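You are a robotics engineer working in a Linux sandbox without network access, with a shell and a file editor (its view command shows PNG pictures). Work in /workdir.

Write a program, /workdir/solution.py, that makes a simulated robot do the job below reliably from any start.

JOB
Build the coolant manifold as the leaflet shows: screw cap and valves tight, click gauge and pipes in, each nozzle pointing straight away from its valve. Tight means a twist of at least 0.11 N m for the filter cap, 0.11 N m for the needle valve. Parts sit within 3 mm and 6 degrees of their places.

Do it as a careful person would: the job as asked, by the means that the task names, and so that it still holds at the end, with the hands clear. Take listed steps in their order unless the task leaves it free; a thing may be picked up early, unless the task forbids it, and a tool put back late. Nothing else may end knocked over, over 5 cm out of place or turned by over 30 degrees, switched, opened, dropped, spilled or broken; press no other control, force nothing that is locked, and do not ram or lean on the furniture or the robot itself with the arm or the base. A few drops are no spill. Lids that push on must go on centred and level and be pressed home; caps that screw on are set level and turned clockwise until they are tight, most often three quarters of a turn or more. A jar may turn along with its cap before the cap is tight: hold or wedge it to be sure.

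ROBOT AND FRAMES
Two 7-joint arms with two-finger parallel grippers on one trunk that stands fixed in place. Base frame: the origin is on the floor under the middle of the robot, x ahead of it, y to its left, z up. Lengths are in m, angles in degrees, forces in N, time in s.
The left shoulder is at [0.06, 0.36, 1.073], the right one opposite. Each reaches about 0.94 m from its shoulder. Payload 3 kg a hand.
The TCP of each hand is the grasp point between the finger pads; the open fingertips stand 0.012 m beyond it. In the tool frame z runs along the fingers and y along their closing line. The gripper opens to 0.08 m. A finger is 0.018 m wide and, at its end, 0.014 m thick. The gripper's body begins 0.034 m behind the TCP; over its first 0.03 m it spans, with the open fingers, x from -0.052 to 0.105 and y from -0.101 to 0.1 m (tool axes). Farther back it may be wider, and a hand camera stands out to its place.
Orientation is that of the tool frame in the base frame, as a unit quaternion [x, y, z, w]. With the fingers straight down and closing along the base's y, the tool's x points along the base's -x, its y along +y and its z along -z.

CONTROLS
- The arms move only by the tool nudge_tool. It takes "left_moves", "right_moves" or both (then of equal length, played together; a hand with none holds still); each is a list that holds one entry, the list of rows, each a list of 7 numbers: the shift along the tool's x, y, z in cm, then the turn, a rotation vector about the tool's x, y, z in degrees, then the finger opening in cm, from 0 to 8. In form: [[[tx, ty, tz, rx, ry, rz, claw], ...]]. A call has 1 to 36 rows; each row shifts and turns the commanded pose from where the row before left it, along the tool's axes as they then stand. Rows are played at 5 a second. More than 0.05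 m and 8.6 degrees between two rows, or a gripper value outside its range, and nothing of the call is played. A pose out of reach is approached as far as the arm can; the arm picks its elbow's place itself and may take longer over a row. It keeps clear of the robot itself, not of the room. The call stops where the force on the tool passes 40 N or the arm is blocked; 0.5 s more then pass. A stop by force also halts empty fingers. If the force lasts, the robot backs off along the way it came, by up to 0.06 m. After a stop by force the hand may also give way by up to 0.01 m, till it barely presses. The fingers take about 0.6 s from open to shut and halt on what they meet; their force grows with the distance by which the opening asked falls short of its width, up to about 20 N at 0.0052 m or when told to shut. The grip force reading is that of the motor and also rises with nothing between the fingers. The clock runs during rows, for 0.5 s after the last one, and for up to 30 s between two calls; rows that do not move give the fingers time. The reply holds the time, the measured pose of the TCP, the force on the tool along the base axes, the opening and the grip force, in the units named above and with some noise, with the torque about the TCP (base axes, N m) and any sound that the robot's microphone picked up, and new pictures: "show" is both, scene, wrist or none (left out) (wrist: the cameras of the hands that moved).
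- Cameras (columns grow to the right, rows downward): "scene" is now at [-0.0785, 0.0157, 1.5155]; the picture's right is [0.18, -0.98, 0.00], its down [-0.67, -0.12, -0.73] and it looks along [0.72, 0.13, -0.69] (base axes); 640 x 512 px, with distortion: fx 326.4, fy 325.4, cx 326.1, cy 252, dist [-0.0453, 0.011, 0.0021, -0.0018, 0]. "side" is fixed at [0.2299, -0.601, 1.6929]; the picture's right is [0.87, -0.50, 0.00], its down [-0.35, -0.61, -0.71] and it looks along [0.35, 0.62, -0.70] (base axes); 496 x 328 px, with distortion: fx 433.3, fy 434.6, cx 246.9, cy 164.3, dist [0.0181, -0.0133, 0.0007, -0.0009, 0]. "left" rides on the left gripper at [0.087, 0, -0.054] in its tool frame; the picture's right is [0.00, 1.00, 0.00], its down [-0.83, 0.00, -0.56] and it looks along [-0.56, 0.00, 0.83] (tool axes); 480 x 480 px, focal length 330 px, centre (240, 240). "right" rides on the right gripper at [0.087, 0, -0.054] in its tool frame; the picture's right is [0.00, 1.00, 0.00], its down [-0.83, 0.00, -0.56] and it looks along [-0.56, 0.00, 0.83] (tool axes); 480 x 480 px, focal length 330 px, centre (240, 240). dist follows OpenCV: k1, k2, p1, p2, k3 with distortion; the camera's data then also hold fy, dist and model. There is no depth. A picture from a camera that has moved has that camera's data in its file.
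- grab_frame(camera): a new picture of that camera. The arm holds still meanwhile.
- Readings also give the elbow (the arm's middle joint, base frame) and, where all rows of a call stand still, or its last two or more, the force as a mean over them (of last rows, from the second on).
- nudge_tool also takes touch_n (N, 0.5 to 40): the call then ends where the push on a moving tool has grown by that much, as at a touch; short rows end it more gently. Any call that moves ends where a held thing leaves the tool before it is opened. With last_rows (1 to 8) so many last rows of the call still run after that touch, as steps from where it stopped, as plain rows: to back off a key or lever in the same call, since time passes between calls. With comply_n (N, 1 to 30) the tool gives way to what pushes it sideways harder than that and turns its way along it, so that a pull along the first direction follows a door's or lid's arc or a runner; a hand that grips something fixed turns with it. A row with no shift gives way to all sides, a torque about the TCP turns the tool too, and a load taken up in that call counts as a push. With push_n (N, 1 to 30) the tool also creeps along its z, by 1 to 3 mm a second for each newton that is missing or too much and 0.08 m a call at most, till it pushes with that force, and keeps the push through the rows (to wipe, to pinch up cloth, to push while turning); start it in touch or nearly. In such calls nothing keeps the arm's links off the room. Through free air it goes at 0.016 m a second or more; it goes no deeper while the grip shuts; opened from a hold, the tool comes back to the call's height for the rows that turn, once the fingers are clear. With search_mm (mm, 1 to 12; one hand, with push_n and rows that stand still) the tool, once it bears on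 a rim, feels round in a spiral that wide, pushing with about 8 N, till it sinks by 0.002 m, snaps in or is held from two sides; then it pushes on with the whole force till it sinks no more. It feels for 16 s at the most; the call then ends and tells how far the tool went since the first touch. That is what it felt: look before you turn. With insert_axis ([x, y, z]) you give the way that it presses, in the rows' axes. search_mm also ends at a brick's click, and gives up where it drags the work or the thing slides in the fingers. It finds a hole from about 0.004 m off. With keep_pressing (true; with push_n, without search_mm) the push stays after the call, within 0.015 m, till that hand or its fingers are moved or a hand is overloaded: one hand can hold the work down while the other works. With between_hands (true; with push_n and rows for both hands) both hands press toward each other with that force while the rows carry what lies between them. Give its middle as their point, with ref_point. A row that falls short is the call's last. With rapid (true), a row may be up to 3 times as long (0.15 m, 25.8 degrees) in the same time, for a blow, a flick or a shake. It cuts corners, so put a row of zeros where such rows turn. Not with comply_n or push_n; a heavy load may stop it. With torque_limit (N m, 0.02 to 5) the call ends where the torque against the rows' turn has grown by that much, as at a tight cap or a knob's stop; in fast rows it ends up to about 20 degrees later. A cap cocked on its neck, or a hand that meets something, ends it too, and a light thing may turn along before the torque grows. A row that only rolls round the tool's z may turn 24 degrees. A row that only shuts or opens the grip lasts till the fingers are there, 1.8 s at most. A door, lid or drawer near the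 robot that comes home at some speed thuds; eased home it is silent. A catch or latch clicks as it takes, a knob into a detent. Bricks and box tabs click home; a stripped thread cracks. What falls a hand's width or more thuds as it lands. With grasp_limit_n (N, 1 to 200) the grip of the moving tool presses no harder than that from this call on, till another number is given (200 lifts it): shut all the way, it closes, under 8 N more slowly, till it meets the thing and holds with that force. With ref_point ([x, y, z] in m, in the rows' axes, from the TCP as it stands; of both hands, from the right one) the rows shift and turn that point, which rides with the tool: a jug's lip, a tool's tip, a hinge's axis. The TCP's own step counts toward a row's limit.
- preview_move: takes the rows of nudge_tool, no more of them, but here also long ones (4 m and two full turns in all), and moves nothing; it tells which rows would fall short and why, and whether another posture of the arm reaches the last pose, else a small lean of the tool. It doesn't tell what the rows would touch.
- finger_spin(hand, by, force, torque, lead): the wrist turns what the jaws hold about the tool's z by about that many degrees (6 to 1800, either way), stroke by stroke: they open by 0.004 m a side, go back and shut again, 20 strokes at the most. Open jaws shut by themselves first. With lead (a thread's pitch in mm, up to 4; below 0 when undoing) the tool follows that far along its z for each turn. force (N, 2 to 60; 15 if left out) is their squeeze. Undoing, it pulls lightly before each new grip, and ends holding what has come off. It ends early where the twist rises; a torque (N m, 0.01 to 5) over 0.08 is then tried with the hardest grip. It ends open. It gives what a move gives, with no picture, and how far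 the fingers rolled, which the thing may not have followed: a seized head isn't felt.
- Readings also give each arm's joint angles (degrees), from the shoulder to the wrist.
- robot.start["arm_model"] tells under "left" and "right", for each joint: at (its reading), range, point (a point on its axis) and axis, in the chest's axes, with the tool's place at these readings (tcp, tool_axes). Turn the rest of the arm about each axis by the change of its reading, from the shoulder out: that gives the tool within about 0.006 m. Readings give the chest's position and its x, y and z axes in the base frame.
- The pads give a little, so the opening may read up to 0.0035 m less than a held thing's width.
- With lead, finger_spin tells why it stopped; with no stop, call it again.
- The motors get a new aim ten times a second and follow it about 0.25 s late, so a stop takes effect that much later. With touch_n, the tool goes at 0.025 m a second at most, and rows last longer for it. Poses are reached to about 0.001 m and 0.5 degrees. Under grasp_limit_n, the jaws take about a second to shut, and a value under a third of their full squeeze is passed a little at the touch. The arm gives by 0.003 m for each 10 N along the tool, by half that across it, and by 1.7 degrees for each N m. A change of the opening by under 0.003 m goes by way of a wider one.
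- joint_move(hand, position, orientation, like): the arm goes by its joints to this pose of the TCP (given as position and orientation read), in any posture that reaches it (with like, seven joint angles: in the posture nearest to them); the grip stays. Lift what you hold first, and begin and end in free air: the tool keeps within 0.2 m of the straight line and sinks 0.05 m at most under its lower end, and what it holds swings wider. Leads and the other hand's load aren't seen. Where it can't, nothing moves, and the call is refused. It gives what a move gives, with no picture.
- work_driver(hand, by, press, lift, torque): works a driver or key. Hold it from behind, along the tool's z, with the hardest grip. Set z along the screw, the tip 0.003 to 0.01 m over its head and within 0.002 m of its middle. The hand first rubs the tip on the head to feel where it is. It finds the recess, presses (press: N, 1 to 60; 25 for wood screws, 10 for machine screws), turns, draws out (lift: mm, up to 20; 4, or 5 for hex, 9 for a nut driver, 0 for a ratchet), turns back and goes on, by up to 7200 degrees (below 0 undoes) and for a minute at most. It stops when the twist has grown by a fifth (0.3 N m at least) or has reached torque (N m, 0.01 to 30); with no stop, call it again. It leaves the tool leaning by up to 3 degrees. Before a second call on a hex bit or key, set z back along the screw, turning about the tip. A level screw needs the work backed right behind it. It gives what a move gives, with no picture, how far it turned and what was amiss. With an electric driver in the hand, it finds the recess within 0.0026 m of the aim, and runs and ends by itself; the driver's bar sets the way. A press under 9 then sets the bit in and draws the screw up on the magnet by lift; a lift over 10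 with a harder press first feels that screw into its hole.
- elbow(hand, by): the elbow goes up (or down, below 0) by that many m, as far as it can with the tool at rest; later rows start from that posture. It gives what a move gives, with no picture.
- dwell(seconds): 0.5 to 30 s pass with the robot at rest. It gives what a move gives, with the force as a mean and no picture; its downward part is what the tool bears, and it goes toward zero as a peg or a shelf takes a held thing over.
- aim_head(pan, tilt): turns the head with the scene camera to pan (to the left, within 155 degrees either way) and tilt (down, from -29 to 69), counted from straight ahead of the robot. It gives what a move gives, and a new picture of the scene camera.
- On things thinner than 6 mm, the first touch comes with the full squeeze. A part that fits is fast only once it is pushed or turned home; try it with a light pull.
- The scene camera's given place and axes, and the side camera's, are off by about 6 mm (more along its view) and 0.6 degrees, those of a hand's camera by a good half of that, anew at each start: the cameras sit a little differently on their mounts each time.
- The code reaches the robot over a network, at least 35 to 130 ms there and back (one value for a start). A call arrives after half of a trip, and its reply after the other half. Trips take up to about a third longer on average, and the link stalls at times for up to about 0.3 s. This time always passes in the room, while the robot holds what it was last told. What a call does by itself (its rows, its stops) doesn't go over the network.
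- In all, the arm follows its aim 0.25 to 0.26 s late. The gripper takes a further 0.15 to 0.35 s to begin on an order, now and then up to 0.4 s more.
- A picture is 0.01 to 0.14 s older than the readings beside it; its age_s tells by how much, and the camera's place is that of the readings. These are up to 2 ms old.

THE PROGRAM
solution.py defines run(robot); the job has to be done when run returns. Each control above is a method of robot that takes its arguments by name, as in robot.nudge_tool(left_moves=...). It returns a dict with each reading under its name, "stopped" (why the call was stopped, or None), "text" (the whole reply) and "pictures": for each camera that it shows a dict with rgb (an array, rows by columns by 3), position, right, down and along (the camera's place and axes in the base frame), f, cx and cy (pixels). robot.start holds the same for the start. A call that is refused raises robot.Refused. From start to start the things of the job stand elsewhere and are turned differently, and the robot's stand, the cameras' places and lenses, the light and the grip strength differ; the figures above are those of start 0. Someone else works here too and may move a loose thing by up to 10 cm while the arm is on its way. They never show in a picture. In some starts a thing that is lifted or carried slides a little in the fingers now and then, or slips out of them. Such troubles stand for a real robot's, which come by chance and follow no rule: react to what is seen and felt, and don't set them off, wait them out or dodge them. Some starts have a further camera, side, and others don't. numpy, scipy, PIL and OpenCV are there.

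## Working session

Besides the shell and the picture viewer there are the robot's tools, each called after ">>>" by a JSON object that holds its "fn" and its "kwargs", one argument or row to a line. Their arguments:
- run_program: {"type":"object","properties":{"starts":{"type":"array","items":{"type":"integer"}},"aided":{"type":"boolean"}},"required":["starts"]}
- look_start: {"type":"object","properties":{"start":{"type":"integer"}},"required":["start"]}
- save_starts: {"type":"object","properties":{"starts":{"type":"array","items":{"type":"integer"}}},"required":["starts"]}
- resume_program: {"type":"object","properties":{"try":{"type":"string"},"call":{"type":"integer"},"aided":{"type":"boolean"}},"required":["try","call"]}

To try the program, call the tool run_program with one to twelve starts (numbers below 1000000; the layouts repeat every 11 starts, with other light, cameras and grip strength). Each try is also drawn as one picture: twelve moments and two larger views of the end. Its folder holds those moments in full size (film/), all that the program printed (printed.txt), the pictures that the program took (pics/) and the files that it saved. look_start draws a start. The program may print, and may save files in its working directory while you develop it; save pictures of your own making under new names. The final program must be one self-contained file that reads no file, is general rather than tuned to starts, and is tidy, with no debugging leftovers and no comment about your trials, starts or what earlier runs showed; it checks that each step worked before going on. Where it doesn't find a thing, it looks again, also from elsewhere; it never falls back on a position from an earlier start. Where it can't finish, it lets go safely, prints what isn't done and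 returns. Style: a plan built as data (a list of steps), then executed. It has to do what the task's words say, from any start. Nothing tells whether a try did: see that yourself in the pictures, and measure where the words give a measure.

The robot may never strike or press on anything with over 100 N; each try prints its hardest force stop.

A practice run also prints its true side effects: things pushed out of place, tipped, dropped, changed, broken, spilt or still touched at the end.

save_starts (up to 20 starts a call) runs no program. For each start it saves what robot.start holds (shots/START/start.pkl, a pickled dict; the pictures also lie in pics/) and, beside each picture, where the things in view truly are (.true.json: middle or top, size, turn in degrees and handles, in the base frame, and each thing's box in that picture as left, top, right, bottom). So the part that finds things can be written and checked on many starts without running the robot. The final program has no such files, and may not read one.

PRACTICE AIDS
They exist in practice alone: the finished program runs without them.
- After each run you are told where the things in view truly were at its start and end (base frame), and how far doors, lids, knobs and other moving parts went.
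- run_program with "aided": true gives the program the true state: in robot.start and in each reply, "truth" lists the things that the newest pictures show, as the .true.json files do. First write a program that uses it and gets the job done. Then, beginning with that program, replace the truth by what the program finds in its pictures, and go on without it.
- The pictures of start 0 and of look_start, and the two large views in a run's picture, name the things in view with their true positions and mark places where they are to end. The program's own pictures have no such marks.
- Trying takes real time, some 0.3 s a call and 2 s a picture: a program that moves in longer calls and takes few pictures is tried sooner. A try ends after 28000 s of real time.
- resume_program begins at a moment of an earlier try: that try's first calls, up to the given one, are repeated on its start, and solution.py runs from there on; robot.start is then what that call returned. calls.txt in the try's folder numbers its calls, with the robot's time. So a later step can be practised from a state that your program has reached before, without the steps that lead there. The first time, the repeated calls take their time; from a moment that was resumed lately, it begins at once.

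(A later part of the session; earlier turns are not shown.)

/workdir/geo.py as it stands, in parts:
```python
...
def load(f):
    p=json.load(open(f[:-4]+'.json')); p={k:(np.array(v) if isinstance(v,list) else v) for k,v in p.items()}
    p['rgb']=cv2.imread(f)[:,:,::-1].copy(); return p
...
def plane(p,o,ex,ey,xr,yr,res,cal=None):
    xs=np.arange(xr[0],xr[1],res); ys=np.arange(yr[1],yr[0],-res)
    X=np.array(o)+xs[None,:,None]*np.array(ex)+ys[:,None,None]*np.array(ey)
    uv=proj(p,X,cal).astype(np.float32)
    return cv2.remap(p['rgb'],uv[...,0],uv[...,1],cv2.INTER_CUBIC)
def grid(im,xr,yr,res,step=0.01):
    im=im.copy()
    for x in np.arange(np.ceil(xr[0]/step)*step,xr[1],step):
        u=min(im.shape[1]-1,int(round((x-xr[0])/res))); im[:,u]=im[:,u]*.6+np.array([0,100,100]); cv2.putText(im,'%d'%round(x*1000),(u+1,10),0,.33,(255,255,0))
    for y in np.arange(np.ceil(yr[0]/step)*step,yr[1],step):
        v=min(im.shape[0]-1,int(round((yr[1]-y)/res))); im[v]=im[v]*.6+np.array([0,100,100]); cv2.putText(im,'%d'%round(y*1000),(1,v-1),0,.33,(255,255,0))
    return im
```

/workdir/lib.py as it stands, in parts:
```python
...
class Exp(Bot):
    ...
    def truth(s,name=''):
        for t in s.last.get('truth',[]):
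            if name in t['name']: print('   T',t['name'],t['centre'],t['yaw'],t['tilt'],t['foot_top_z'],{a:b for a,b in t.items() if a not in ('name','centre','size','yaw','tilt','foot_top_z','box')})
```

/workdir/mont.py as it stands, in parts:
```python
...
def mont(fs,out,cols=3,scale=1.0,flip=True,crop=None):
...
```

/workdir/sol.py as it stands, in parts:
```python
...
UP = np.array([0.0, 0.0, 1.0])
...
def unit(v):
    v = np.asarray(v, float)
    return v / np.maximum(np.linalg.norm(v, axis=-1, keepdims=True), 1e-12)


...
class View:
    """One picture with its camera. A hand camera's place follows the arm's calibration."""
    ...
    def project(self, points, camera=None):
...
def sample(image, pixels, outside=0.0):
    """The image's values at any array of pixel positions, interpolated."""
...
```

```bash
cd /workdir; cat geo.py mont.py ba.py; ls runs/008_start11 runs/008_start11/pics; cat runs/008_start11/printed.txt | head -20; python -c "
import json
for t in json.load(open('shots/0/pics/000_scene.true.json')) if isinstance(json.load(open('shots/0/pics/000_scene.true.json')),list) else [json.load(open('shots/0/pics/000_scene.true.json'))]: print(t)
"
```

```text
import json,cv2,numpy as np
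from scipy.spatial.transform import Rotation as Rot
from scipy.optimize import least_squares
def load(f):
    p=json.load(open(f[:-4]+'.json')); p={k:(np.array(v) if isinstance(v,list) else v) for k,v in p.items()}
    p['rgb']=cv2.imread(f)[:,:,::-1].copy(); return p
def RC(p):
    R=np.array([p['right'],p['down'],p['along']]).T
    u,_,v=np.linalg.svd(R); return u@v,p['position']
def proj(p,X,cal=None):
    R,c=RC(p); f=p['f']; cx,cy=p['cx'],p['cy']
    if cal is not None:
        c=c+R@cal[:3]; R=R@Rot.from_rotvec(cal[3:6]).as_matrix()
        if len(cal)>6: f=f*(1+cal[6])
    Y=(np.asarray(X)-c)@R
    return np.stack([cx+f*Y[...,0]/Y[...,2],cy+f*Y[...,1]/Y[...,2]],-1)
def plane(p,o,ex,ey,xr,yr,res,cal=None):
    xs=np.arange(xr[0],xr[1],res); ys=np.arange(yr[1],yr[0],-res)
    X=np.array(o)+xs[None,:,None]*np.array(ex)+ys[:,None,None]*np.array(ey)
    uv=proj(p,X,cal).astype(np.float32)
    return cv2.remap(p['rgb'],uv[...,0],uv[...,1],cv2.INTER_CUBIC)
def grid(im,xr,yr,res,step=0.01):
    im=im.copy()
    for x in np.arange(np.ceil(xr[0]/step)*step,xr[1],step):
        u=min(im.shape[1]-1,int(round((x-xr[0])/res))); im[:,u]=im[:,u]*.6+np.array([0,100,100]); cv2.putText(im,'%d'%round(x*1000),(u+1,10),0,.33,(255,255,0))
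    for y in np.arange(np.ceil(yr[0]/step)*step,yr[1],step):
        v=min(im.shape[0]-1,int(round((yr[1]-y)/res))); im[v]=im[v]*.6+np.array([0,100,100]); cv2.putText(im,'%d'%round(y*1000),(1,v-1),0,.33,(255,255,0))
    return im
import cv2,numpy as np,sys,glob
def mont(fs,out,cols=3,scale=1.0,flip=True,crop=None):
    ims=[]
    for f in fs:
        i=cv2.imread(f) if isinstance(f,str) else f
        if flip and isinstance(f,str) and ('left' in f.split('/')[-1] or 'right' in f.split('/')[-1]): i=i[::-1,::-1]
        if crop: i=i[crop[1]:crop[3],crop[0]:crop[2]]
        i=cv2.resize(np.ascontiguousarray(i),None,fx=scale,fy=scale,interpolation=cv2.INTER_CUBIC if scale>1 else cv2.INTER_AREA)
        if isinstance(f,str): cv2.putText(i,f.split('/')[-1][:-4],(3,14),0,.5,(0,255,255),1)
        ims.append(i)
    H=max(i.shape[0] for i in ims);W=max(i.shape[1] for i in ims)
    ims=[cv2.copyMakeBorder(i,0,H-i.shape[0],0,W-i.shape[1],0) for i in ims]
    while len(ims)%cols: ims.append(np.zeros_like(ims[0]))
    cv2.imwrite(out,np.vstack([np.hstack(ims[k:k+cols]) for k in range(0,len(ims),cols)]))
from geo import *
from scipy.ndimage import map_coordinates
import glob
d='runs/004_start1/pics/'
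P=[load(f) for f in sorted(glob.glob(d+'0*_left.png'))[1:10]]
H0=np.array([[-25,0],[19,18],[66,18],[113,18],[19,-18],[66,-18],[113,-18]])/1000.
RAD=np.array([4.5,5.5,5.5,5.5,4.5,4.5,4.5])/1000
y=np.radians(162)
def Rz(a): return np.array([[np.cos(a),-np.sin(a),0],[np.sin(a),np.cos(a),0],[0,0,1]])
X=np.array([0.714,0.155,0.77])+np.c_[H0,np.zeros(7)]@Rz(y).T
cal=np.zeros(7)
def back(p,uv,z,cal):
    R,c=RC(p); c=c+R@cal[:3]; R=R@Rot.from_rotvec(cal[3:6]).as_matrix(); f=p['f']*(1+cal[6])
    dd=np.c_[(uv[:,0]-p['cx'])/f,(uv[:,1]-p['cy'])/f,np.ones(len(uv))]@R.T
    return c+dd*((z-c[2])/dd[:,2])[:,None]
for it in range(2):
    obs=[]
    for i,p in enumerate(P):
        g=p['rgb'].astype(float).mean(2)
        best=(-1e9,)
        for dx in np.arange(-.012,.012,.001):
            for dy in np.arange(-.012,.012,.001):
                uv=proj(p,X+[dx,dy,0],cal); sc=-map_coordinates(cv2.blur(g,(7,7)),[uv[:,1],uv[:,0]],order=1,cval=0).sum()
                if sc>best[0]: best=(sc,dx,dy)
        for k in range(7):
            c=X[k].copy()+([best[1],best[2],0] if it==0 else 0)
            uv=proj(p,c,cal)
            if uv.min()<20 or uv.max()>460 or (uv[1]>320 and abs(uv[0]-240)>100): continue
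            if 0:
                im=plane(p,c,[1,0,0],[0,1,0],(-.014,.014),(-.014,.014),.0002).astype(float).mean(2)
                m=im<0.6*np.median(im); vv,uu=np.nonzero(m)
                if len(vv)<50: continue
                c[:2]+=[-.014+uu.mean()*.0002,.014-vv.mean()*.0002]
            r=RAD[k]
            for rep in range(3):
                a=np.linspace(0,2*np.pi,48,endpoint=False); rr=r+np.linspace(-.002,.002,41)
                Y=c+rr[None,:,None]*np.stack([np.cos(a),np.sin(a),0*a],-1)[:,None]
                uv=proj(p,Y,cal); s=map_coordinates(g,[uv[...,1],uv[...,0]],order=3)
                j=np.gradient(s,axis=1).argmax(1); E=Y[np.arange(48),j]
                o=least_squares(lambda q:np.linalg.norm(E[:,:2]-q[:2],axis=1)-q[2],[c[0],c[1],r],loss='soft_l1',f_scale=.0002).x
                c[:2]=o[:2]; r=o[2]
            obs.append((i,k,proj(p,c,cal),r))
    for nc in (6,7,9):
        def res(q):
            cl=np.r_[q[:min(nc,7)],np.zeros(7-min(nc,7))]; Xs=q[9:].reshape(7,3)
            return np.concatenate([proj(P[i],Xs[k],cl)+(q[7:9] if nc==9 else 0)-uv for i,k,uv,_ in obs])
        s=least_squares(res,np.r_[cal,0,0,X.ravel()],loss='soft_l1',f_scale=.3,x_scale=np.r_[[.001]*7,1,1,[.001]*21])
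        print(it,nc,len(obs),'rms',np.sqrt((s.fun**2).mean()).round(3),'cal mm',(s.x[:3]*1000).round(2),'deg',np.degrees(s.x[3:6]).round(3),s.x[6:9].round(4))
        if nc==6: keep=s.x.copy(); fun=s.fun
    cal=np.r_[keep[:6],0]; X=keep[9:].reshape(7,3)
print(X.round(4)); e=X[3]+X[6]-X[1]-X[4]; a=np.arctan2(e[1],e[0]); print(np.degrees(a))
print(((X-X[0])@Rz(a)*1000).round(2))
for k in range(7): print(k,np.round([o[3]*1000 for o in obs if o[1]==k],2))
r=fun.reshape(-1,2)
for i in range(9): print(i,r[[o[0]==i for o in obs]].mean(0).round(2),r[[o[0]==i for o in obs]].std(0).round(2))
np.save('/tmp/cal1.npy',cal)
runs/008_start11:
calls.txt
film
film.png
pics
printed.txt
solution.py
truth.json

runs/008_start11/pics:
000_left.json
000_left.png
000_right.json
000_right.png
000_scene.json
000_scene.png
000_side.json
000_side.png
005_left.json
005_left.png
010_right.json
010_right.png
011_scene.json
011_scene.png
014_left.json
014_left.png
016_left.json
016_left.png
018_left.json
018_left.png
022_right.json
022_right.png
025_right.json
025_right.png
029_left.json
029_left.png
031_left.json
031_left.png
034_left.json
034_left.png
039_right.json
039_right.png
041_right.json
041_right.png
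044_right.json
044_right.png
left grip 0.0001 24.8
right grip 0.0001 25.4
table [ 0.49  -0.239  0.74 ] 36.0
skip right -0.42
table [0.334 0.124 0.74 ] 0.0
left views 3
right views 3
{'time_s': 0.0, 'things': [{'name': 'manifold block', 'centre': [0.812, 0.05, 0.759], 'size': [0.261, 0.064, 0.038], 'yaw': -175.0, 'tilt': 0, 'foot_top_z': [0.74, 0.778], 'box': [351, 216, 372, 269]}, {'name': 'gauze strainer', 'centre': [0.706, 0.13, 0.764], 'size': [0.023, 0.023, 0.048], 'yaw': -93.0, 'tilt': 0, 'foot_top_z': [0.74, 0.788], 'box': [331, 248, 339, 261]}, {'name': 'filter cap', 'centre': [0.628, -0.117, 0.756], 'size': [0.039, 0.039, 0.032], 'yaw': -142.0, 'tilt': 0, 'foot_top_z': [0.74, 0.772], 'box': [403, 276, 418, 292]}, {'name': 'pressure gauge', 'centre': [0.867, 0.367, 0.766], 'size': [0.04, 0.04, 0.052], 'yaw': 159.0, 'tilt': 0, 'foot_top_z': [0.74, 0.792], 'box': [274, 209, 285, 224]}, {'name': 'needle valve', 'centre': [0.606, 0.369, 0.758], 'size': [0.021, 0.021, 0.037], 'yaw': -80.0, 'tilt': 0, 'foot_top_z': [0.74, 0.777], 'box': [251, 261, 259, 273]}, {'name': 'short nozzle pipe', 'centre': [0.834, -0.161, 0.784], 'size': [0.016, 0.06, 0.076], 'yaw': 90.0, 'tilt': 2, 'foot_top_z': [0.745, 0.823], 'box': [422, 223, 429, 246]}, {'name': 'needle valve', 'centre': [0.745, 0.214, 0.758], 'size': [0.021, 0.021, 0.037], 'yaw': -138.0, 'tilt': 0, 'foot_top_z': [0.74, 0.777], 'box': [309, 239, 316, 250]}, {'name': 'middle nozzle pipe', 'centre': [0.842, -0.205, 0.797], 'size': [0.016, 0.06, 0.1], 'yaw': 116.0, 'tilt': 2, 'foot_top_z': [0.745, 0.848], 'box': [436, 217, 445, 246]}, {'name': 'needle valve', 'centre': [0.664, 0.127, 0.758], 'size': [0.021, 0.021, 0.037], 'yaw': -8.0, 'tilt': 0, 'foot_top_z': [0.74, 0.777], 'box': [330, 259, 337, 270]}, {'name': 'tall nozzle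 pipe', 'centre': [0.824, -0.103, 0.809], 'size': [0.016, 0.06, 0.126], 'yaw': 101.0, 'tilt': 1, 'foot_top_z': [0.746, 0.873], 'box': [406, 211, 414, 246]}, {'name': 'valve holder', 'centre': [0.715, 0.41, 0.75], 'size': [0.2, 0.06, 0.02], 'yaw': -90.0, 'tilt': 0, 'foot_top_z': [0.74, 0.76], 'box': [225, 235, 286, 257]}]}
```

View /workdir/start0/pics/000_scene.png

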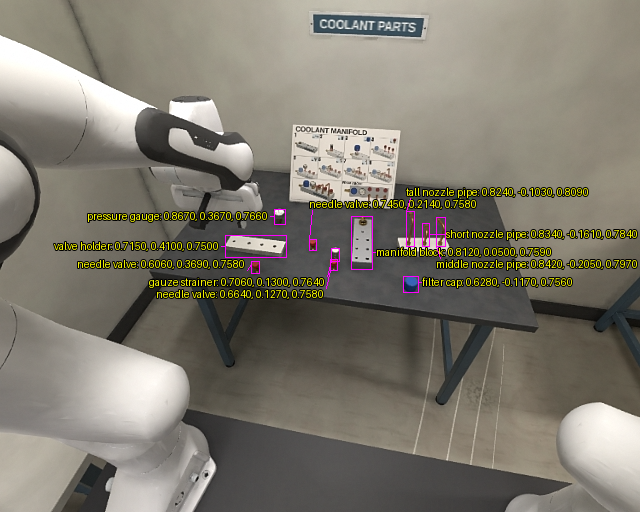

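```bash
cd /workdir; python -c "
from mont import *
import glob
fs=sorted(glob.glob('runs/008_start11/pics/*.png'))[4:]
mont(fs[:8],'pics/m1.png',4,0.8)
mont(fs[8:],'pics/m2.png',4,0.8)
"
python - <<'E'
import json,glob
for s in range(11):
    T=json.load(open(f'/workdir/runs/008_start{s+11}/truth.json'))
    import pickle
    things={}
    for f in glob.glob(f'/workdir/shots/{s}/pics/*.true.json'):
        for t in json.load(open(f))['things']: things[(t['name'],tuple(t['centre']))]=t
    print(s,'; '.join('%s %d,%d%s'%(t['name'].split()[0][:4]+t['name'].split()[-1][:2],t['centre'][0]*1000,t['centre'][1]*1000,(' y%d'%t['yaw'] if t['name'].split()[-1] in('block','holder','pipe') else '')+(' T%d'%t['tilt'] if t['tilt']>5 else '')) for k,t in sorted(things.items())))
E
```

```text
0 filtca 628,-117; gauzst 706,130; manibl 812,50 y-175; middpi 842,-205 y116; needva 606,369; needva 664,127; needva 745,214; presga 867,367; shorpi 834,-161 y90; tallpi 824,-103 y101; valvho 715,410 y-90
1 filtca 666,-261; gauzst 703,-18; manibl 714,155 y162; middpi 880,-133 y85; needva 592,494; needva 622,323; needva 737,554; presga 677,570; shorpi 895,-91 y60; tallpi 917,-36 y70; valvho 715,410 y-90
2 filtca 653,-202; gauzst 623,33; manibl 832,109 y176; middpi 871,-84 y142; needva 624,511; needva 653,455; needva 743,271; pipeho 823,-59 y-54; presga 690,196; shorpi 844,-48 y116; tallpi 810,0 y126; valvho 715,410 y-90
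3 filtca 677,-51; gauzst 608,-288; manibl 800,180 y31; middpi 809,-191 y85; needva 618,167; needva 721,15; needva 838,423; presga 741,487 T65; shorpi 824,-149 y60; tallpi 845,-94 y70; valvho 669,435 y-105
4 filtca 607,-240; gauzst 648,-119; manibl 728,68 y4; middpi 816,-219 y81; needva 773,142; needva 789,276; needva 848,313; pipeho 814,-164 y-114; presga 606,436; shorpi 834,-178 y56; tallpi 859,-124 y66; valvho 715,410 y-90
5 filtca 364,-544; gauzst 653,-541; manibl 568,-491 y-138; middpi 414,-738 y73; needva 530,-295; needva 559,-375; needva 602,-262; pipeho 420,-684 y-122; presga 901,-134; shorpi 438,-700 y48; tallpi 470,-650 y58
6 filtca 676,-212; gauzst 800,111; manibl 819,230 y-3; middpi 908,-65 y118; needva 594,381; needva 626,76; needva 647,349; pipeho 874,-23 y-77; presga 800,636; shorpi 897,-22 y93; tallpi 885,36 y103; valvho 715,460 y-90
7 filtca 721,75; gauzst 641,205; manibl 893,127 y103; middpi 772,-230 y68; needva 622,3; needva 655,360; needva 741,252; presga 757,554; shorpi 798,-194 y43; tallpi 835,-147 y53; valvho 765,410 y-90
8 filtca 631,-125; gauzst 580,160; manibl 735,112 y-99; middpi 755,-227 y67; needva 609,224; needva 627,491; needva 830,175; pipeho 767,-174 y-128; presga 813,533; shorpi 783,-192 y41; tallpi 820,-146 y52; valvho 715,410 y-90
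9 filtca 820,152; gauzst 679,-78; manibl 717,12 y178; middpi 775,-192 y82; needva 579,173; needva 665,131; needva 849,493; presga 644,229; shorpi 793,-151 y57; tallpi 817,-97 y67; valvho 715,410 y-90
10 filtca 746,-274; gauzst 697,100; manibl 810,129 y89; middpi 787,-187 y112; needva 591,402; needva 679,306 T81; needva 788,563 T79; pipeho 757,-142 y-83; presga 646,173; shorpi 781,-143 y87; tallpi 775,-84 y97; valvho 742,431 y-120
```

View /workdir/pics/m1.png

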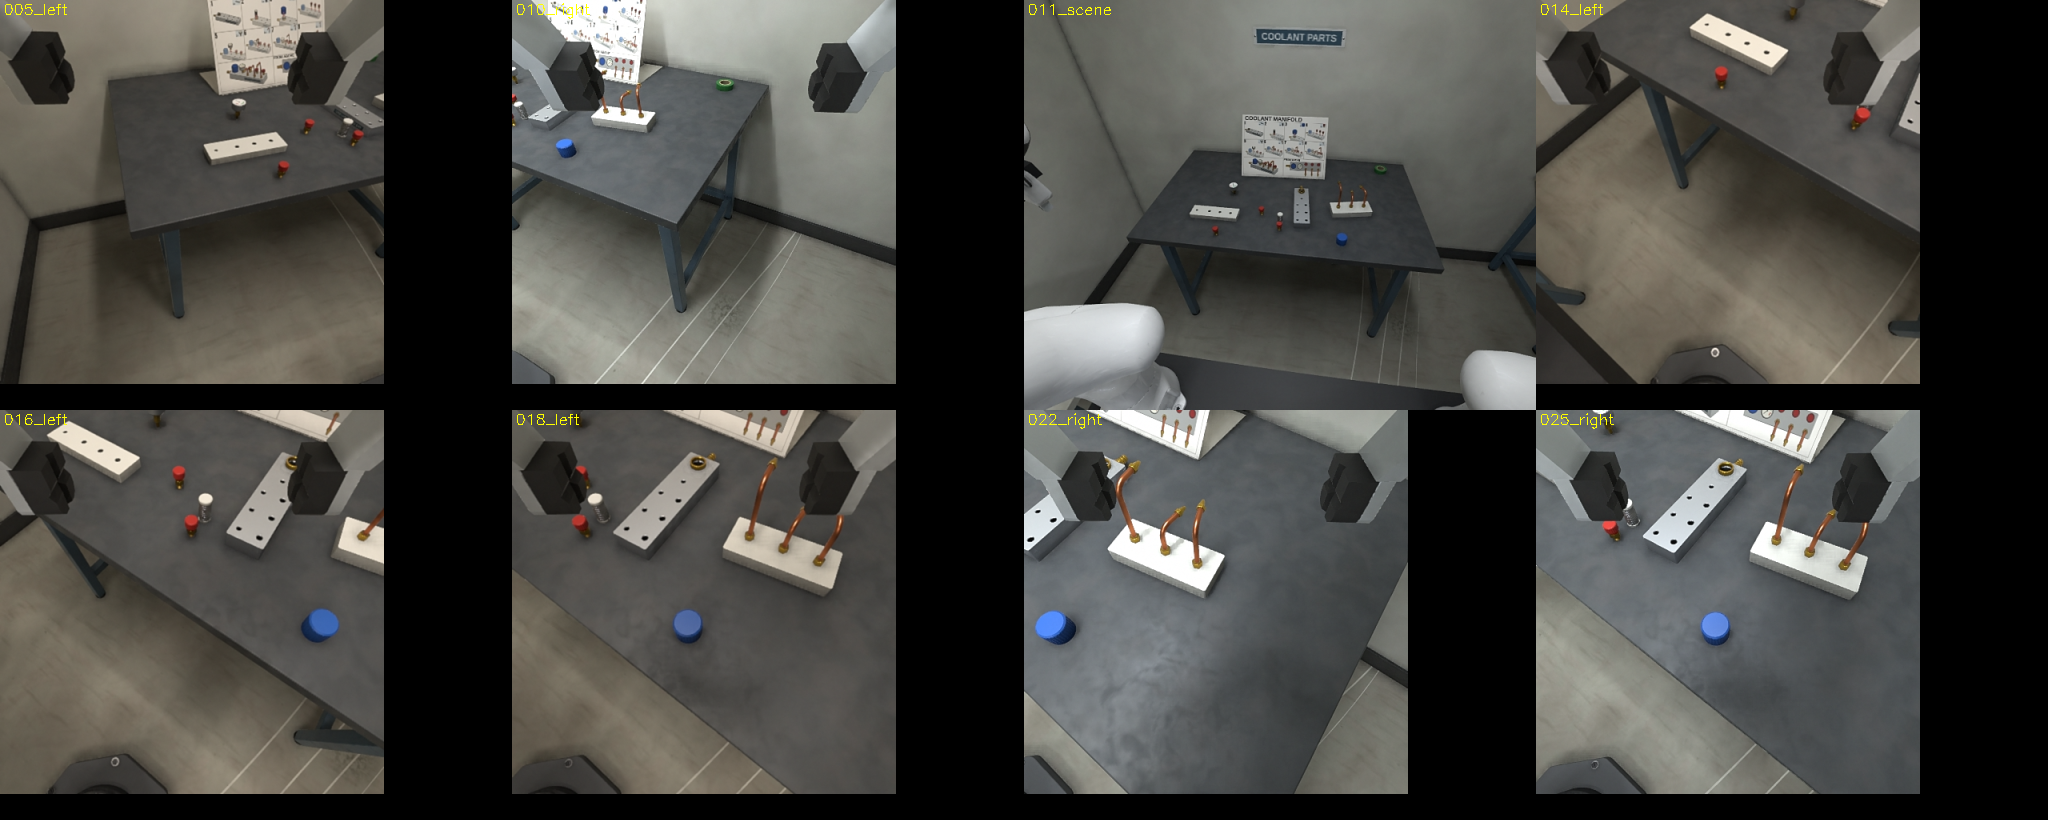

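View /workdir/pics/m2.png

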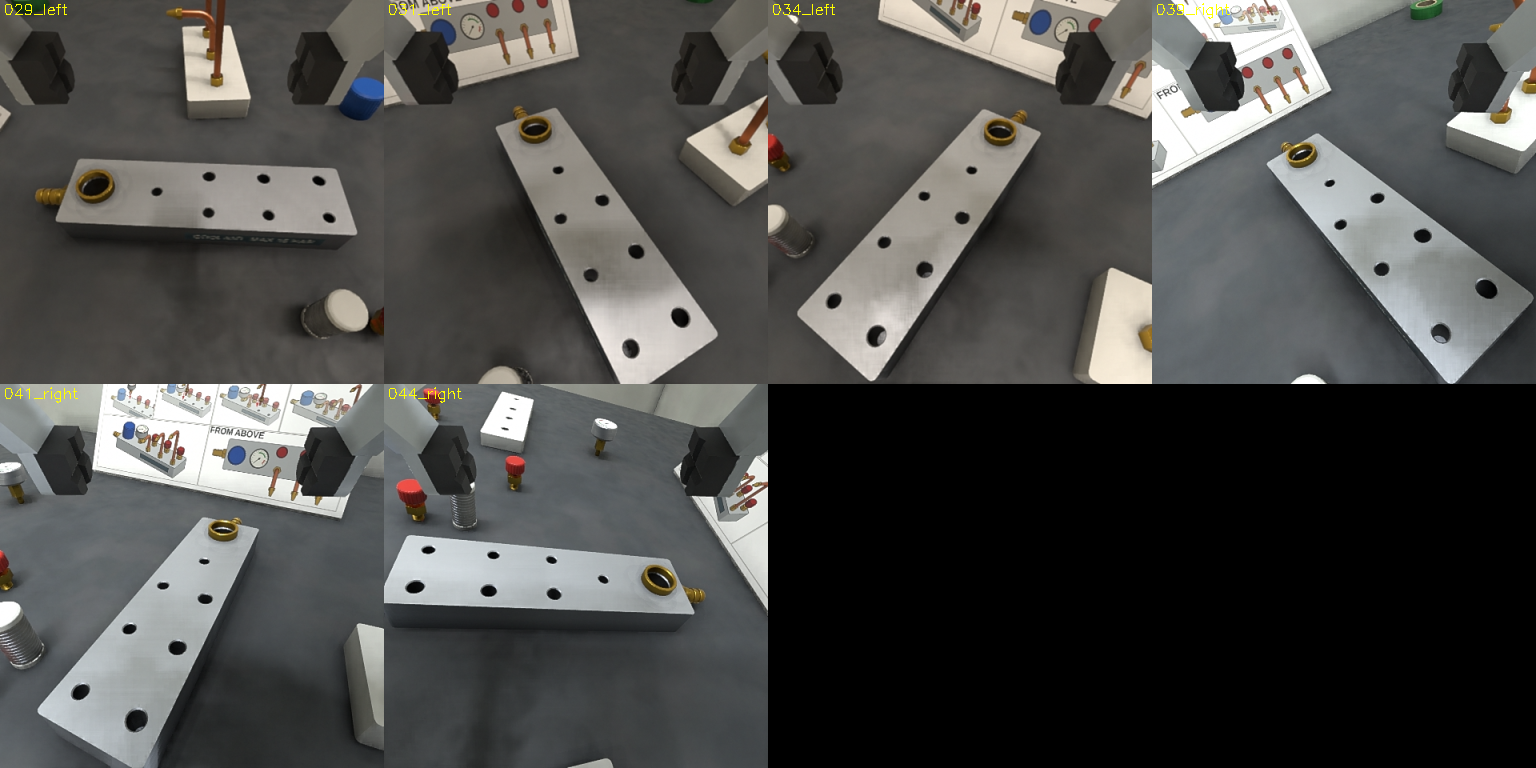

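```bash
cd /workdir; python -c "
from mont import *
import glob
fs=[glob.glob('runs/00[567]_start1/pics/'+n+'.png')[0] for n in ['047_right','050_right','108_right','109_left','150_left','151_right','180_left','181_right','263_left','264_right']]
print(fs)
mont(fs,'pics/m1.png',5,0.8)
"; cat runs/007_start1/pics/264_right.json; grep -n "" runs/007_start1/calls.txt | sed -n '262,266p' | cut -c1-300
```

```text
['runs/005_start1/pics/047_right.png', 'runs/005_start1/pics/050_right.png', 'runs/006_start1/pics/108_right.png', 'runs/006_start1/pics/109_left.png', 'runs/006_start1/pics/150_left.png', 'runs/006_start1/pics/151_right.png', 'runs/006_start1/pics/180_left.png', 'runs/006_start1/pics/181_right.png', 'runs/007_start1/pics/263_left.png', 'runs/007_start1/pics/264_right.png']
{"position": [0.5199, -0.0989, 0.9769], "right": [0.0044, 1.0, 0.0065], "down": [0.3586, -0.0077, 0.9335], "along": [0.9335, -0.0018, -0.3587], "f": 330.2, "cx": 240.0, "cy": 240.0, "age_s": 0.042}
```

View /workdir/pics/m1.png

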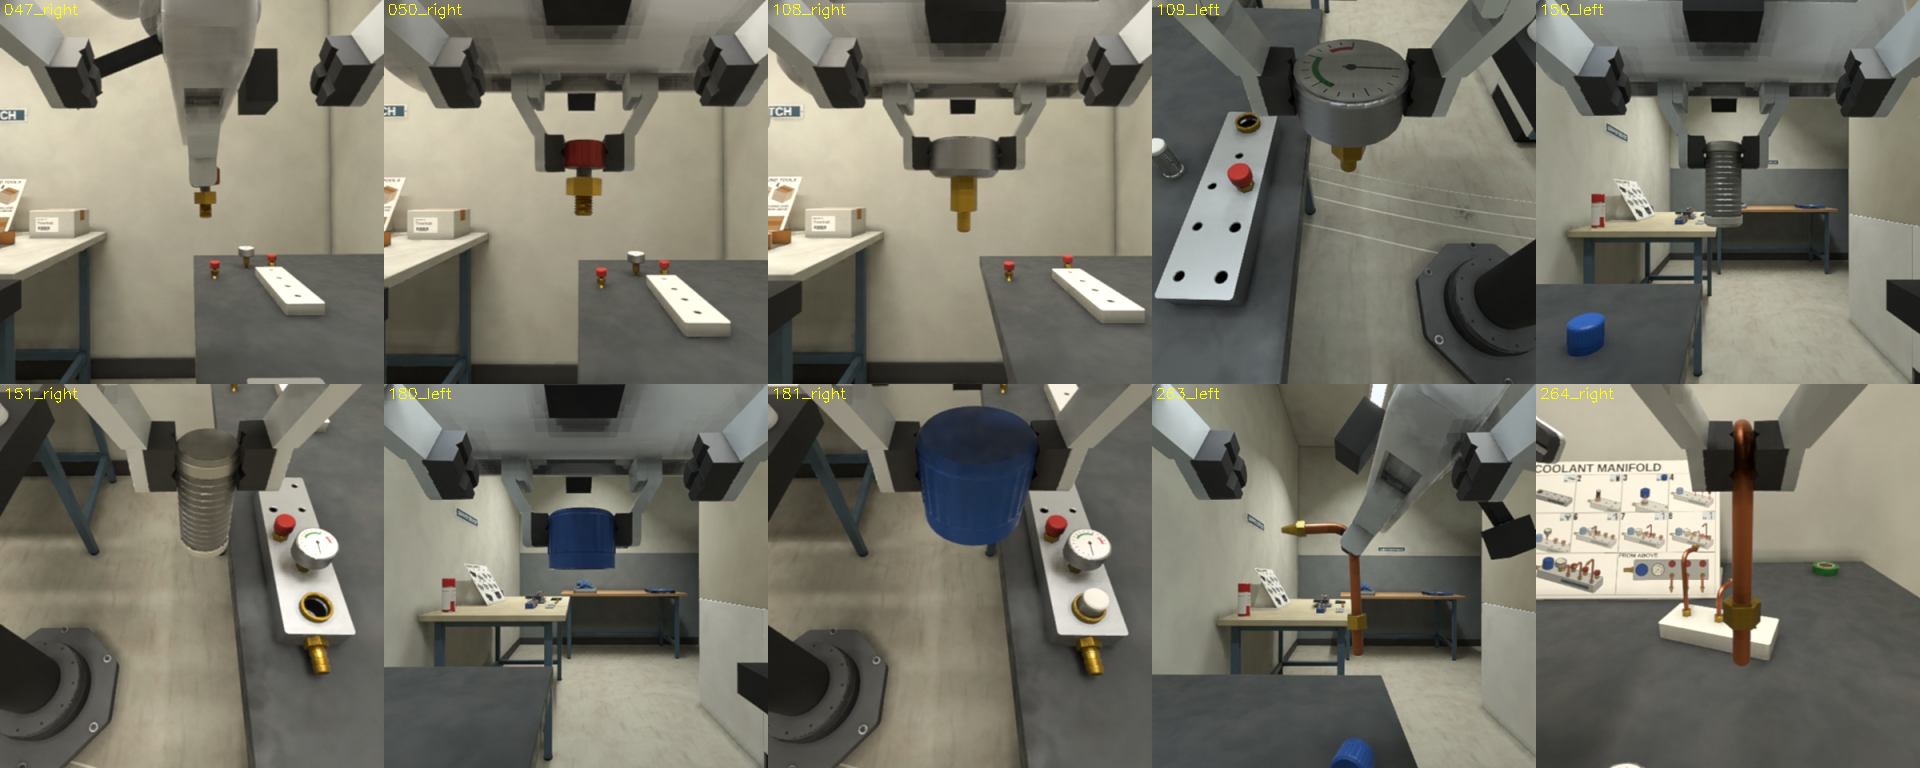

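```bash
cd /workdir; cat > /tmp/meas.py <<'E'
import sys; sys.path.insert(0,'/workdir')
from geo import *
from sol import *
import glob
def F(n): return glob.glob('/workdir/runs/00[567]_start1/pics/'+n+'.png')[0]
def tool(n):
    return View(load(F(n))).tool
out=[]
cal=np.load('/tmp/cal1.npy')
print(sorted(x.split('/')[-1] for x in glob.glob('/workdir/runs/005_start1/pics/*.png')))
for side,own,xr,yr,res in (('050_right','046_left',(-.02,.02),(-.04,.02),.0001),('108_right','109_left',(-.025,.025),(-.05,.02),.0001),('150_left','151_right',(-.02,.02),(-.05,.015),.0001),('180_left','181_right',(-.025,.025),(-.035,.02),.0001),('263_left','264_right',(-.065,.02),(-.09,.025),.00015)):
    p=load(F(side))
    try: T=tool(own)
    except Exception as e: print('no',own); T=tool('109_left')
    c=T[:3,3]; v=p['along'].copy(); v[2]=0; v=unit(v); ex=np.cross(v,UP)
    if side=='050_right':
        d=np.linalg.norm((c-p['position'])[:2]); print(c,p['position'],d)
    im=plane(p,c,ex,UP,xr,yr,res,cal if 'left' in side else None)
    im=np.clip((im/255.)**.7*255,0,255).astype(np.uint8)
    out.append(grid(im,xr,yr,res,.005 if res<.00012 else .01)[:,:,::-1])
H=max(i.shape[0] for i in out)
cv2.imwrite('/workdir/pics/m1.png',np.hstack([cv2.copyMakeBorder(i,0,H-i.shape[0],0,4,0) for i in out]))
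E
python /tmp/meas.py
```

```text
['000_left.png', '000_right.png', '000_scene.png', '000_side.png', '029_left.png', '038_left.png', '041_left.png', '043_left.png', '047_right.png', '050_right.png', '059_left.png', '062_left.png', '065_left.png', '068_left.png', '072_left.png']
no 046_left
[0.49569917 0.09961247 0.94389837] [ 0.5515 -0.0415  0.9304] 0.1517447301298789
```

View /workdir/pics/m1.png

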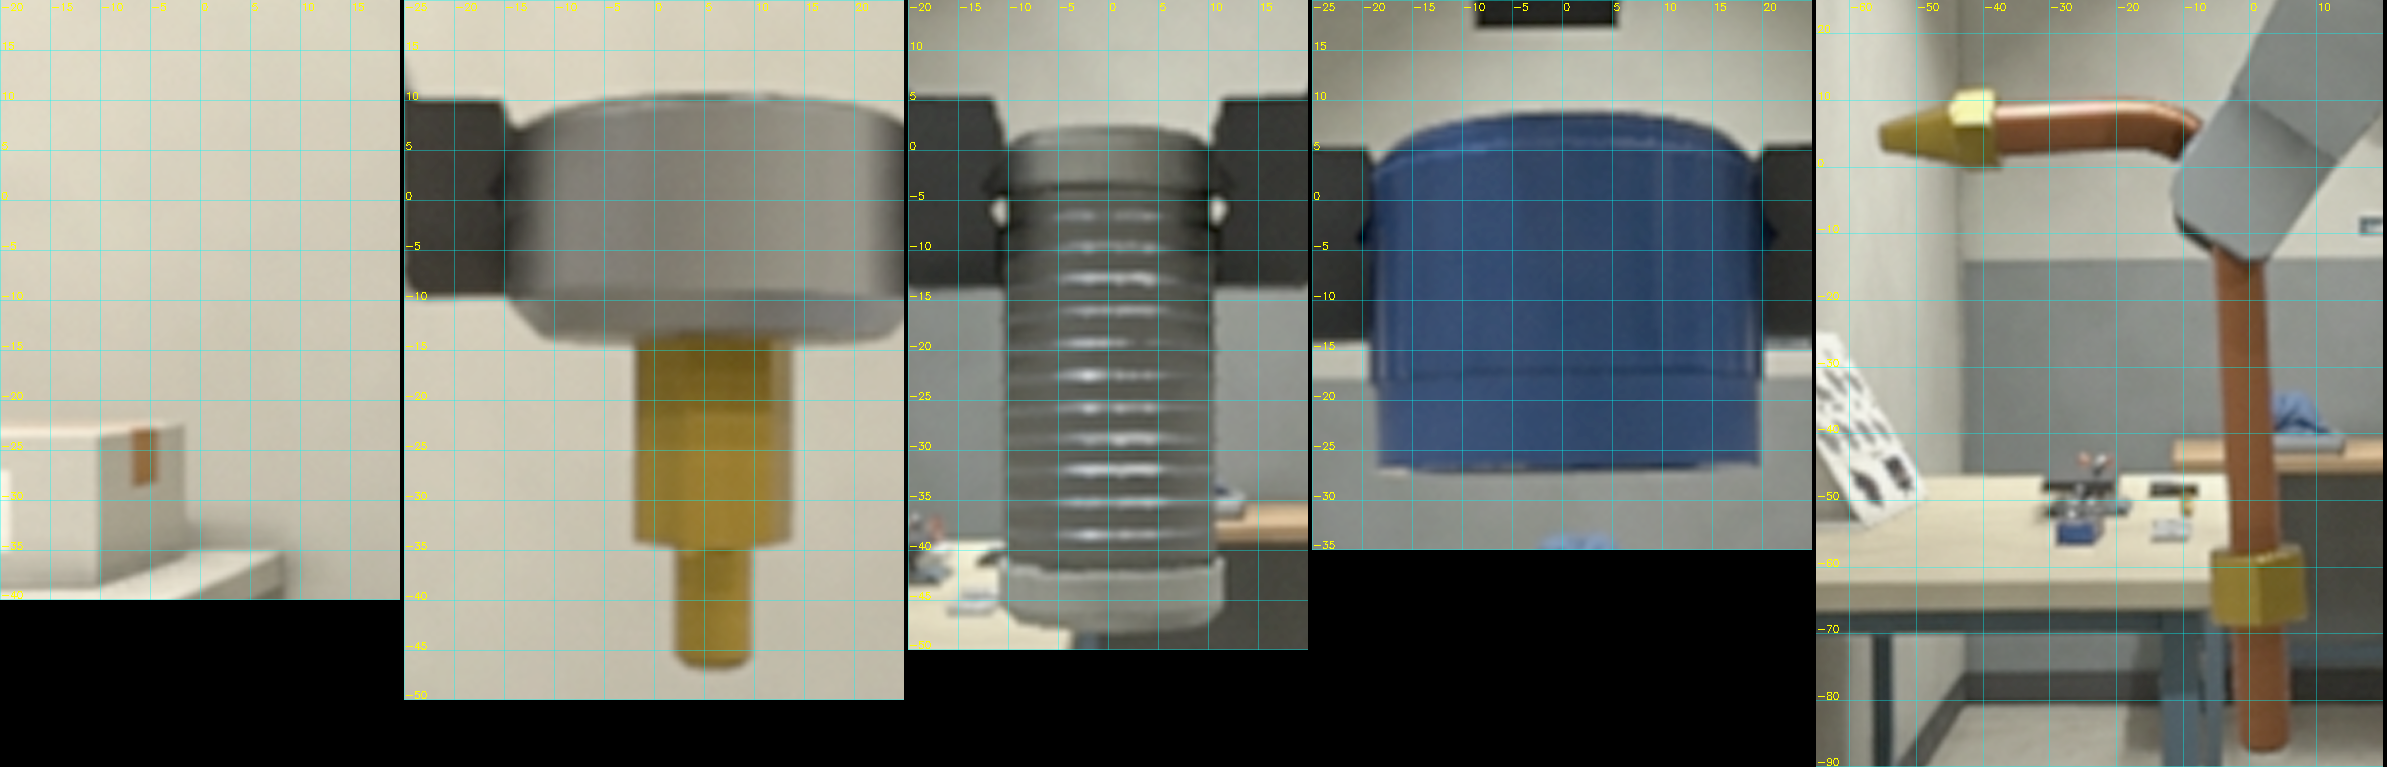

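```bash
cd /workdir; cat > /tmp/meas.py <<'E'
import sys; sys.path.insert(0,'/workdir')
from geo import *
from sol import *
import glob
def F(n): return glob.glob('/workdir/runs/00[567]_start1/pics/'+n+'.png')[0]
out=[]
p=load(F('050_right'))
r=p['rgb'].astype(float); m=(r[...,0]>2*r[...,1])&(r[...,0]>50); m[:240]=0; v,u=np.nonzero(m); print(u.mean(),v.mean(),u.max()-u.min())
ray=p['along']+p['right']*(u.mean()-240)/330+p['down']*(v.mean()-240)/330
c=p['position']+ray*0.0205*330/(u.max()-u.min()+1)
vv=p['along'].copy(); vv[2]=0; ex=np.cross(unit(vv),UP)
xr,yr,res=(-.015,.015),(-.036,.012),.0001
im=plane(p,c,ex,UP,xr,yr,res); im=np.clip((im/255.)**.7*255,0,255).astype(np.uint8)
out.append(grid(im,xr,yr,res,.005)[:,:,::-1])
fs=sorted(glob.glob('/workdir/runs/00[3467]_start1/pics/*right.png')); print([f[14:18]+f[-13:-10] for f in fs])
for f in ['/workdir/runs/005_start1/pics/043_left.png']+sorted(glob.glob('/workdir/runs/007_start1/pics/*right.png'))[-7:-4]:
    print(f); out.append(cv2.imread(f)[::-1,::-1])
H=max(i.shape[0] for i in out)
cv2.imwrite('/workdir/pics/m1.png',np.hstack([cv2.copyMakeBorder(i,0,H-i.shape[0],0,4,0) for i in out]))
E
python /tmp/meas.py
```

```text
227.82546494992846 287.1123032904149 46
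['003_000', '003_032', '003_034', '003_036', '003_039', '003_041', '003_043', '003_046', '003_048', '004_000', '004_073', '006_108', '006_151', '006_156', '006_159', '006_162', '006_181', '006_195', '006_198', '006_201', '006_204', '007_218', '007_221', '007_225', '007_228', '007_231', '007_234', '007_239', '007_242', '007_254', '007_256', '007_259', '007_264', '007_274', '007_277', '007_279', '007_284', '007_287']
/workdir/runs/005_start1/pics/043_left.png
/workdir/runs/007_start1/pics/259_right.png
/workdir/runs/007_start1/pics/264_right.png
/workdir/runs/007_start1/pics/274_right.png
```

View /workdir/pics/m1.png

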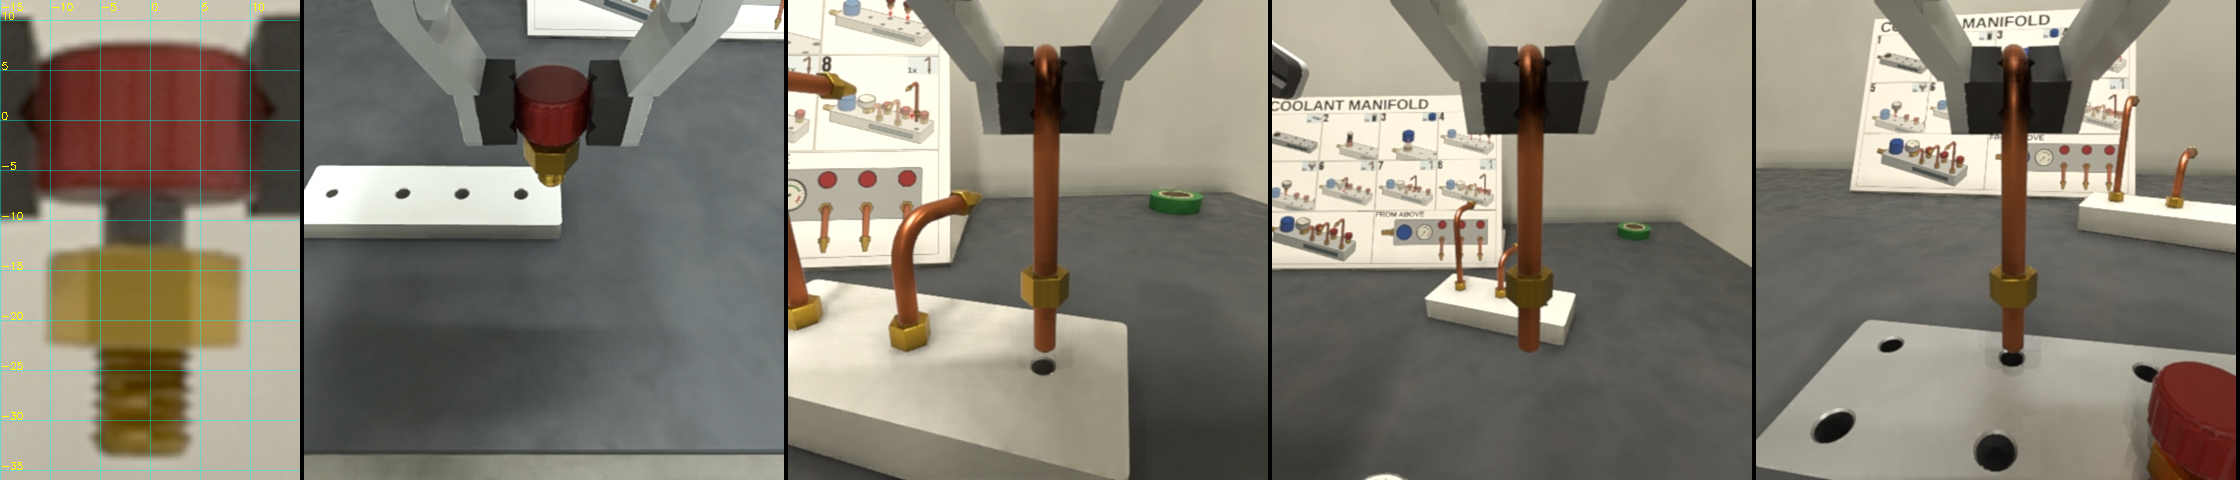

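```bash
cd /workdir
cat > /tmp/t.py <<'E'
import sys; sys.path.insert(0,'/workdir')
from geo import load
from sol import *
from mont import mont
out=[]
for s in range(11,22):
    v=View(load(f'/workdir/runs/008_start{s}/pics/011_scene.png'))
    g=np.stack(np.meshgrid(np.arange(1.5,0.1,-.005),np.arange(1,-1.1,-.005),[.74],indexing='ij'),-1)[:,:,0]
    im=sample(v.rgb,v.project(g))
    out.append(np.clip(im*1.6,0,255).astype(np.uint8)[:,:,::-1])
mont(out,'/workdir/pics/m1.png',4,1)
E
python /tmp/t.py
```

```text
(no output)
```

View /workdir/pics/m1.png

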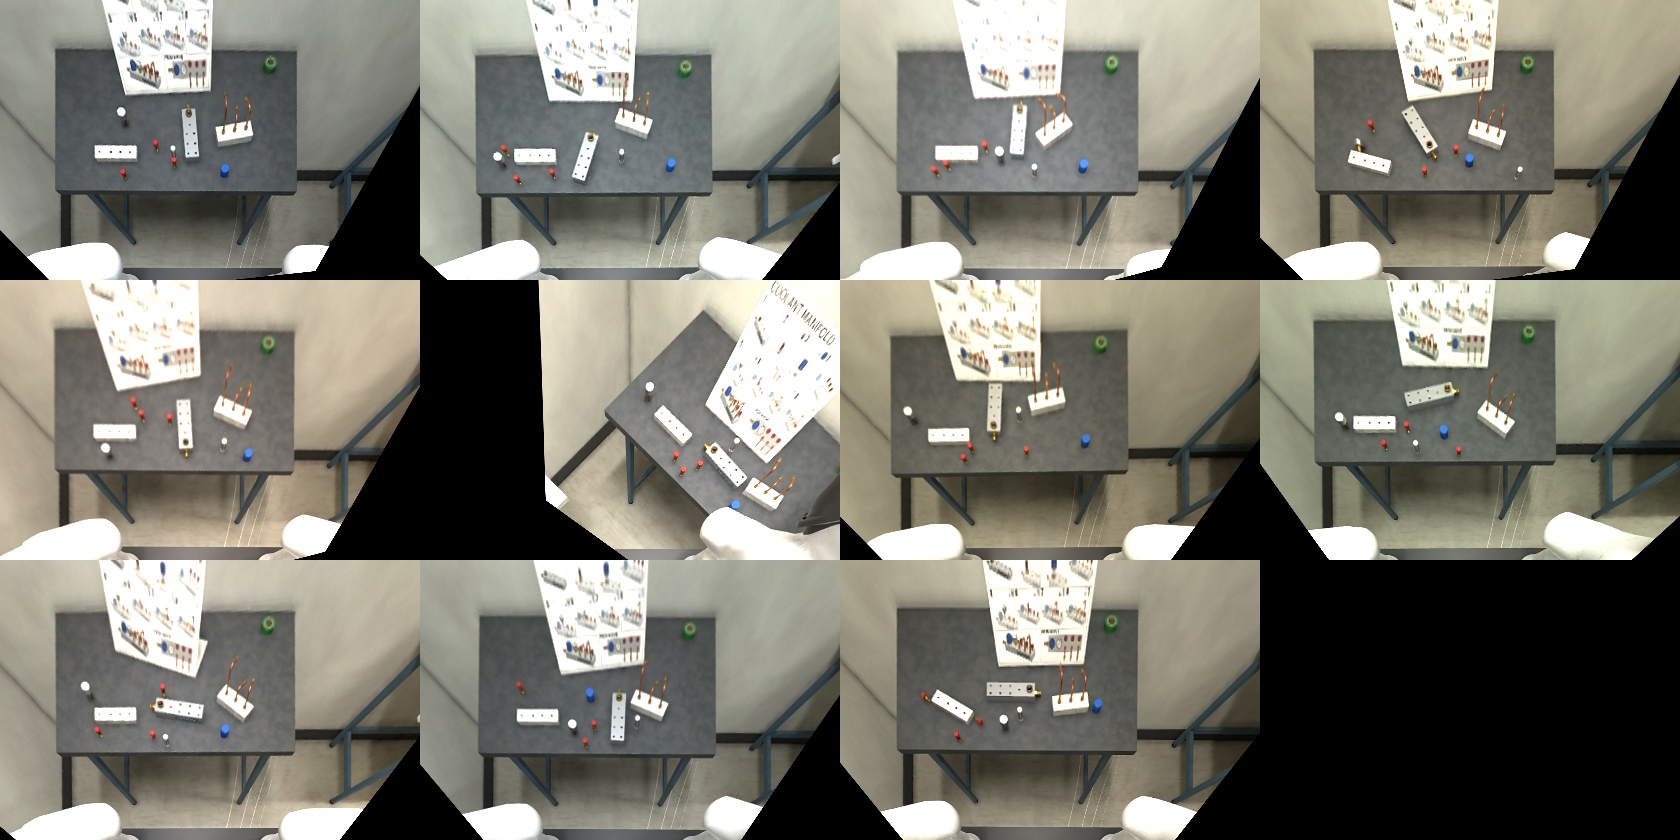

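```bash
cd /workdir; cat > /tmp/t.py <<'E'
import sys,glob; sys.path.insert(0,'/workdir')
import cv2,numpy as np
from mont import mont
out=[]
for s in range(11,22):
  for side in('left','right'):
    H=0
    for f in sorted(glob.glob(f'/workdir/runs/008_start{s}/pics/0*_{side}.png'))[2:]:
        im=cv2.GaussianBlur(cv2.imread(f)[:,:,::-1].astype(np.float32),(0,0),.7)
        L=np.log(im+12); a=L[...,0]-L[...,1]; b=L[...,2]-L[...,1]
        a0,b0=np.median(a),np.median(b); a-=a0;b-=b0
        H=H+np.histogram2d(-b.ravel(),a.ravel(),bins=[np.arange(-1,2.0,.0125),np.arange(-1,2.0,.0125)])[0]
    if np.isscalar(H): continue
    I=cv2.applyColorMap(np.clip(np.log1p(H)*50,0,255).astype(np.uint8),cv2.COLORMAP_INFERNO); I[::40]=80; I[:,::40]=80
    cv2.putText(I,'%d%s %.2f %.2f'%(s,side[0],a0,b0),(2,12),0,.4,(255,255,255)); out.append(I)
mont(out[:18],'/workdir/pics/m1.png',6,1)
E
python /tmp/t.py
```

```text
(no output)
```

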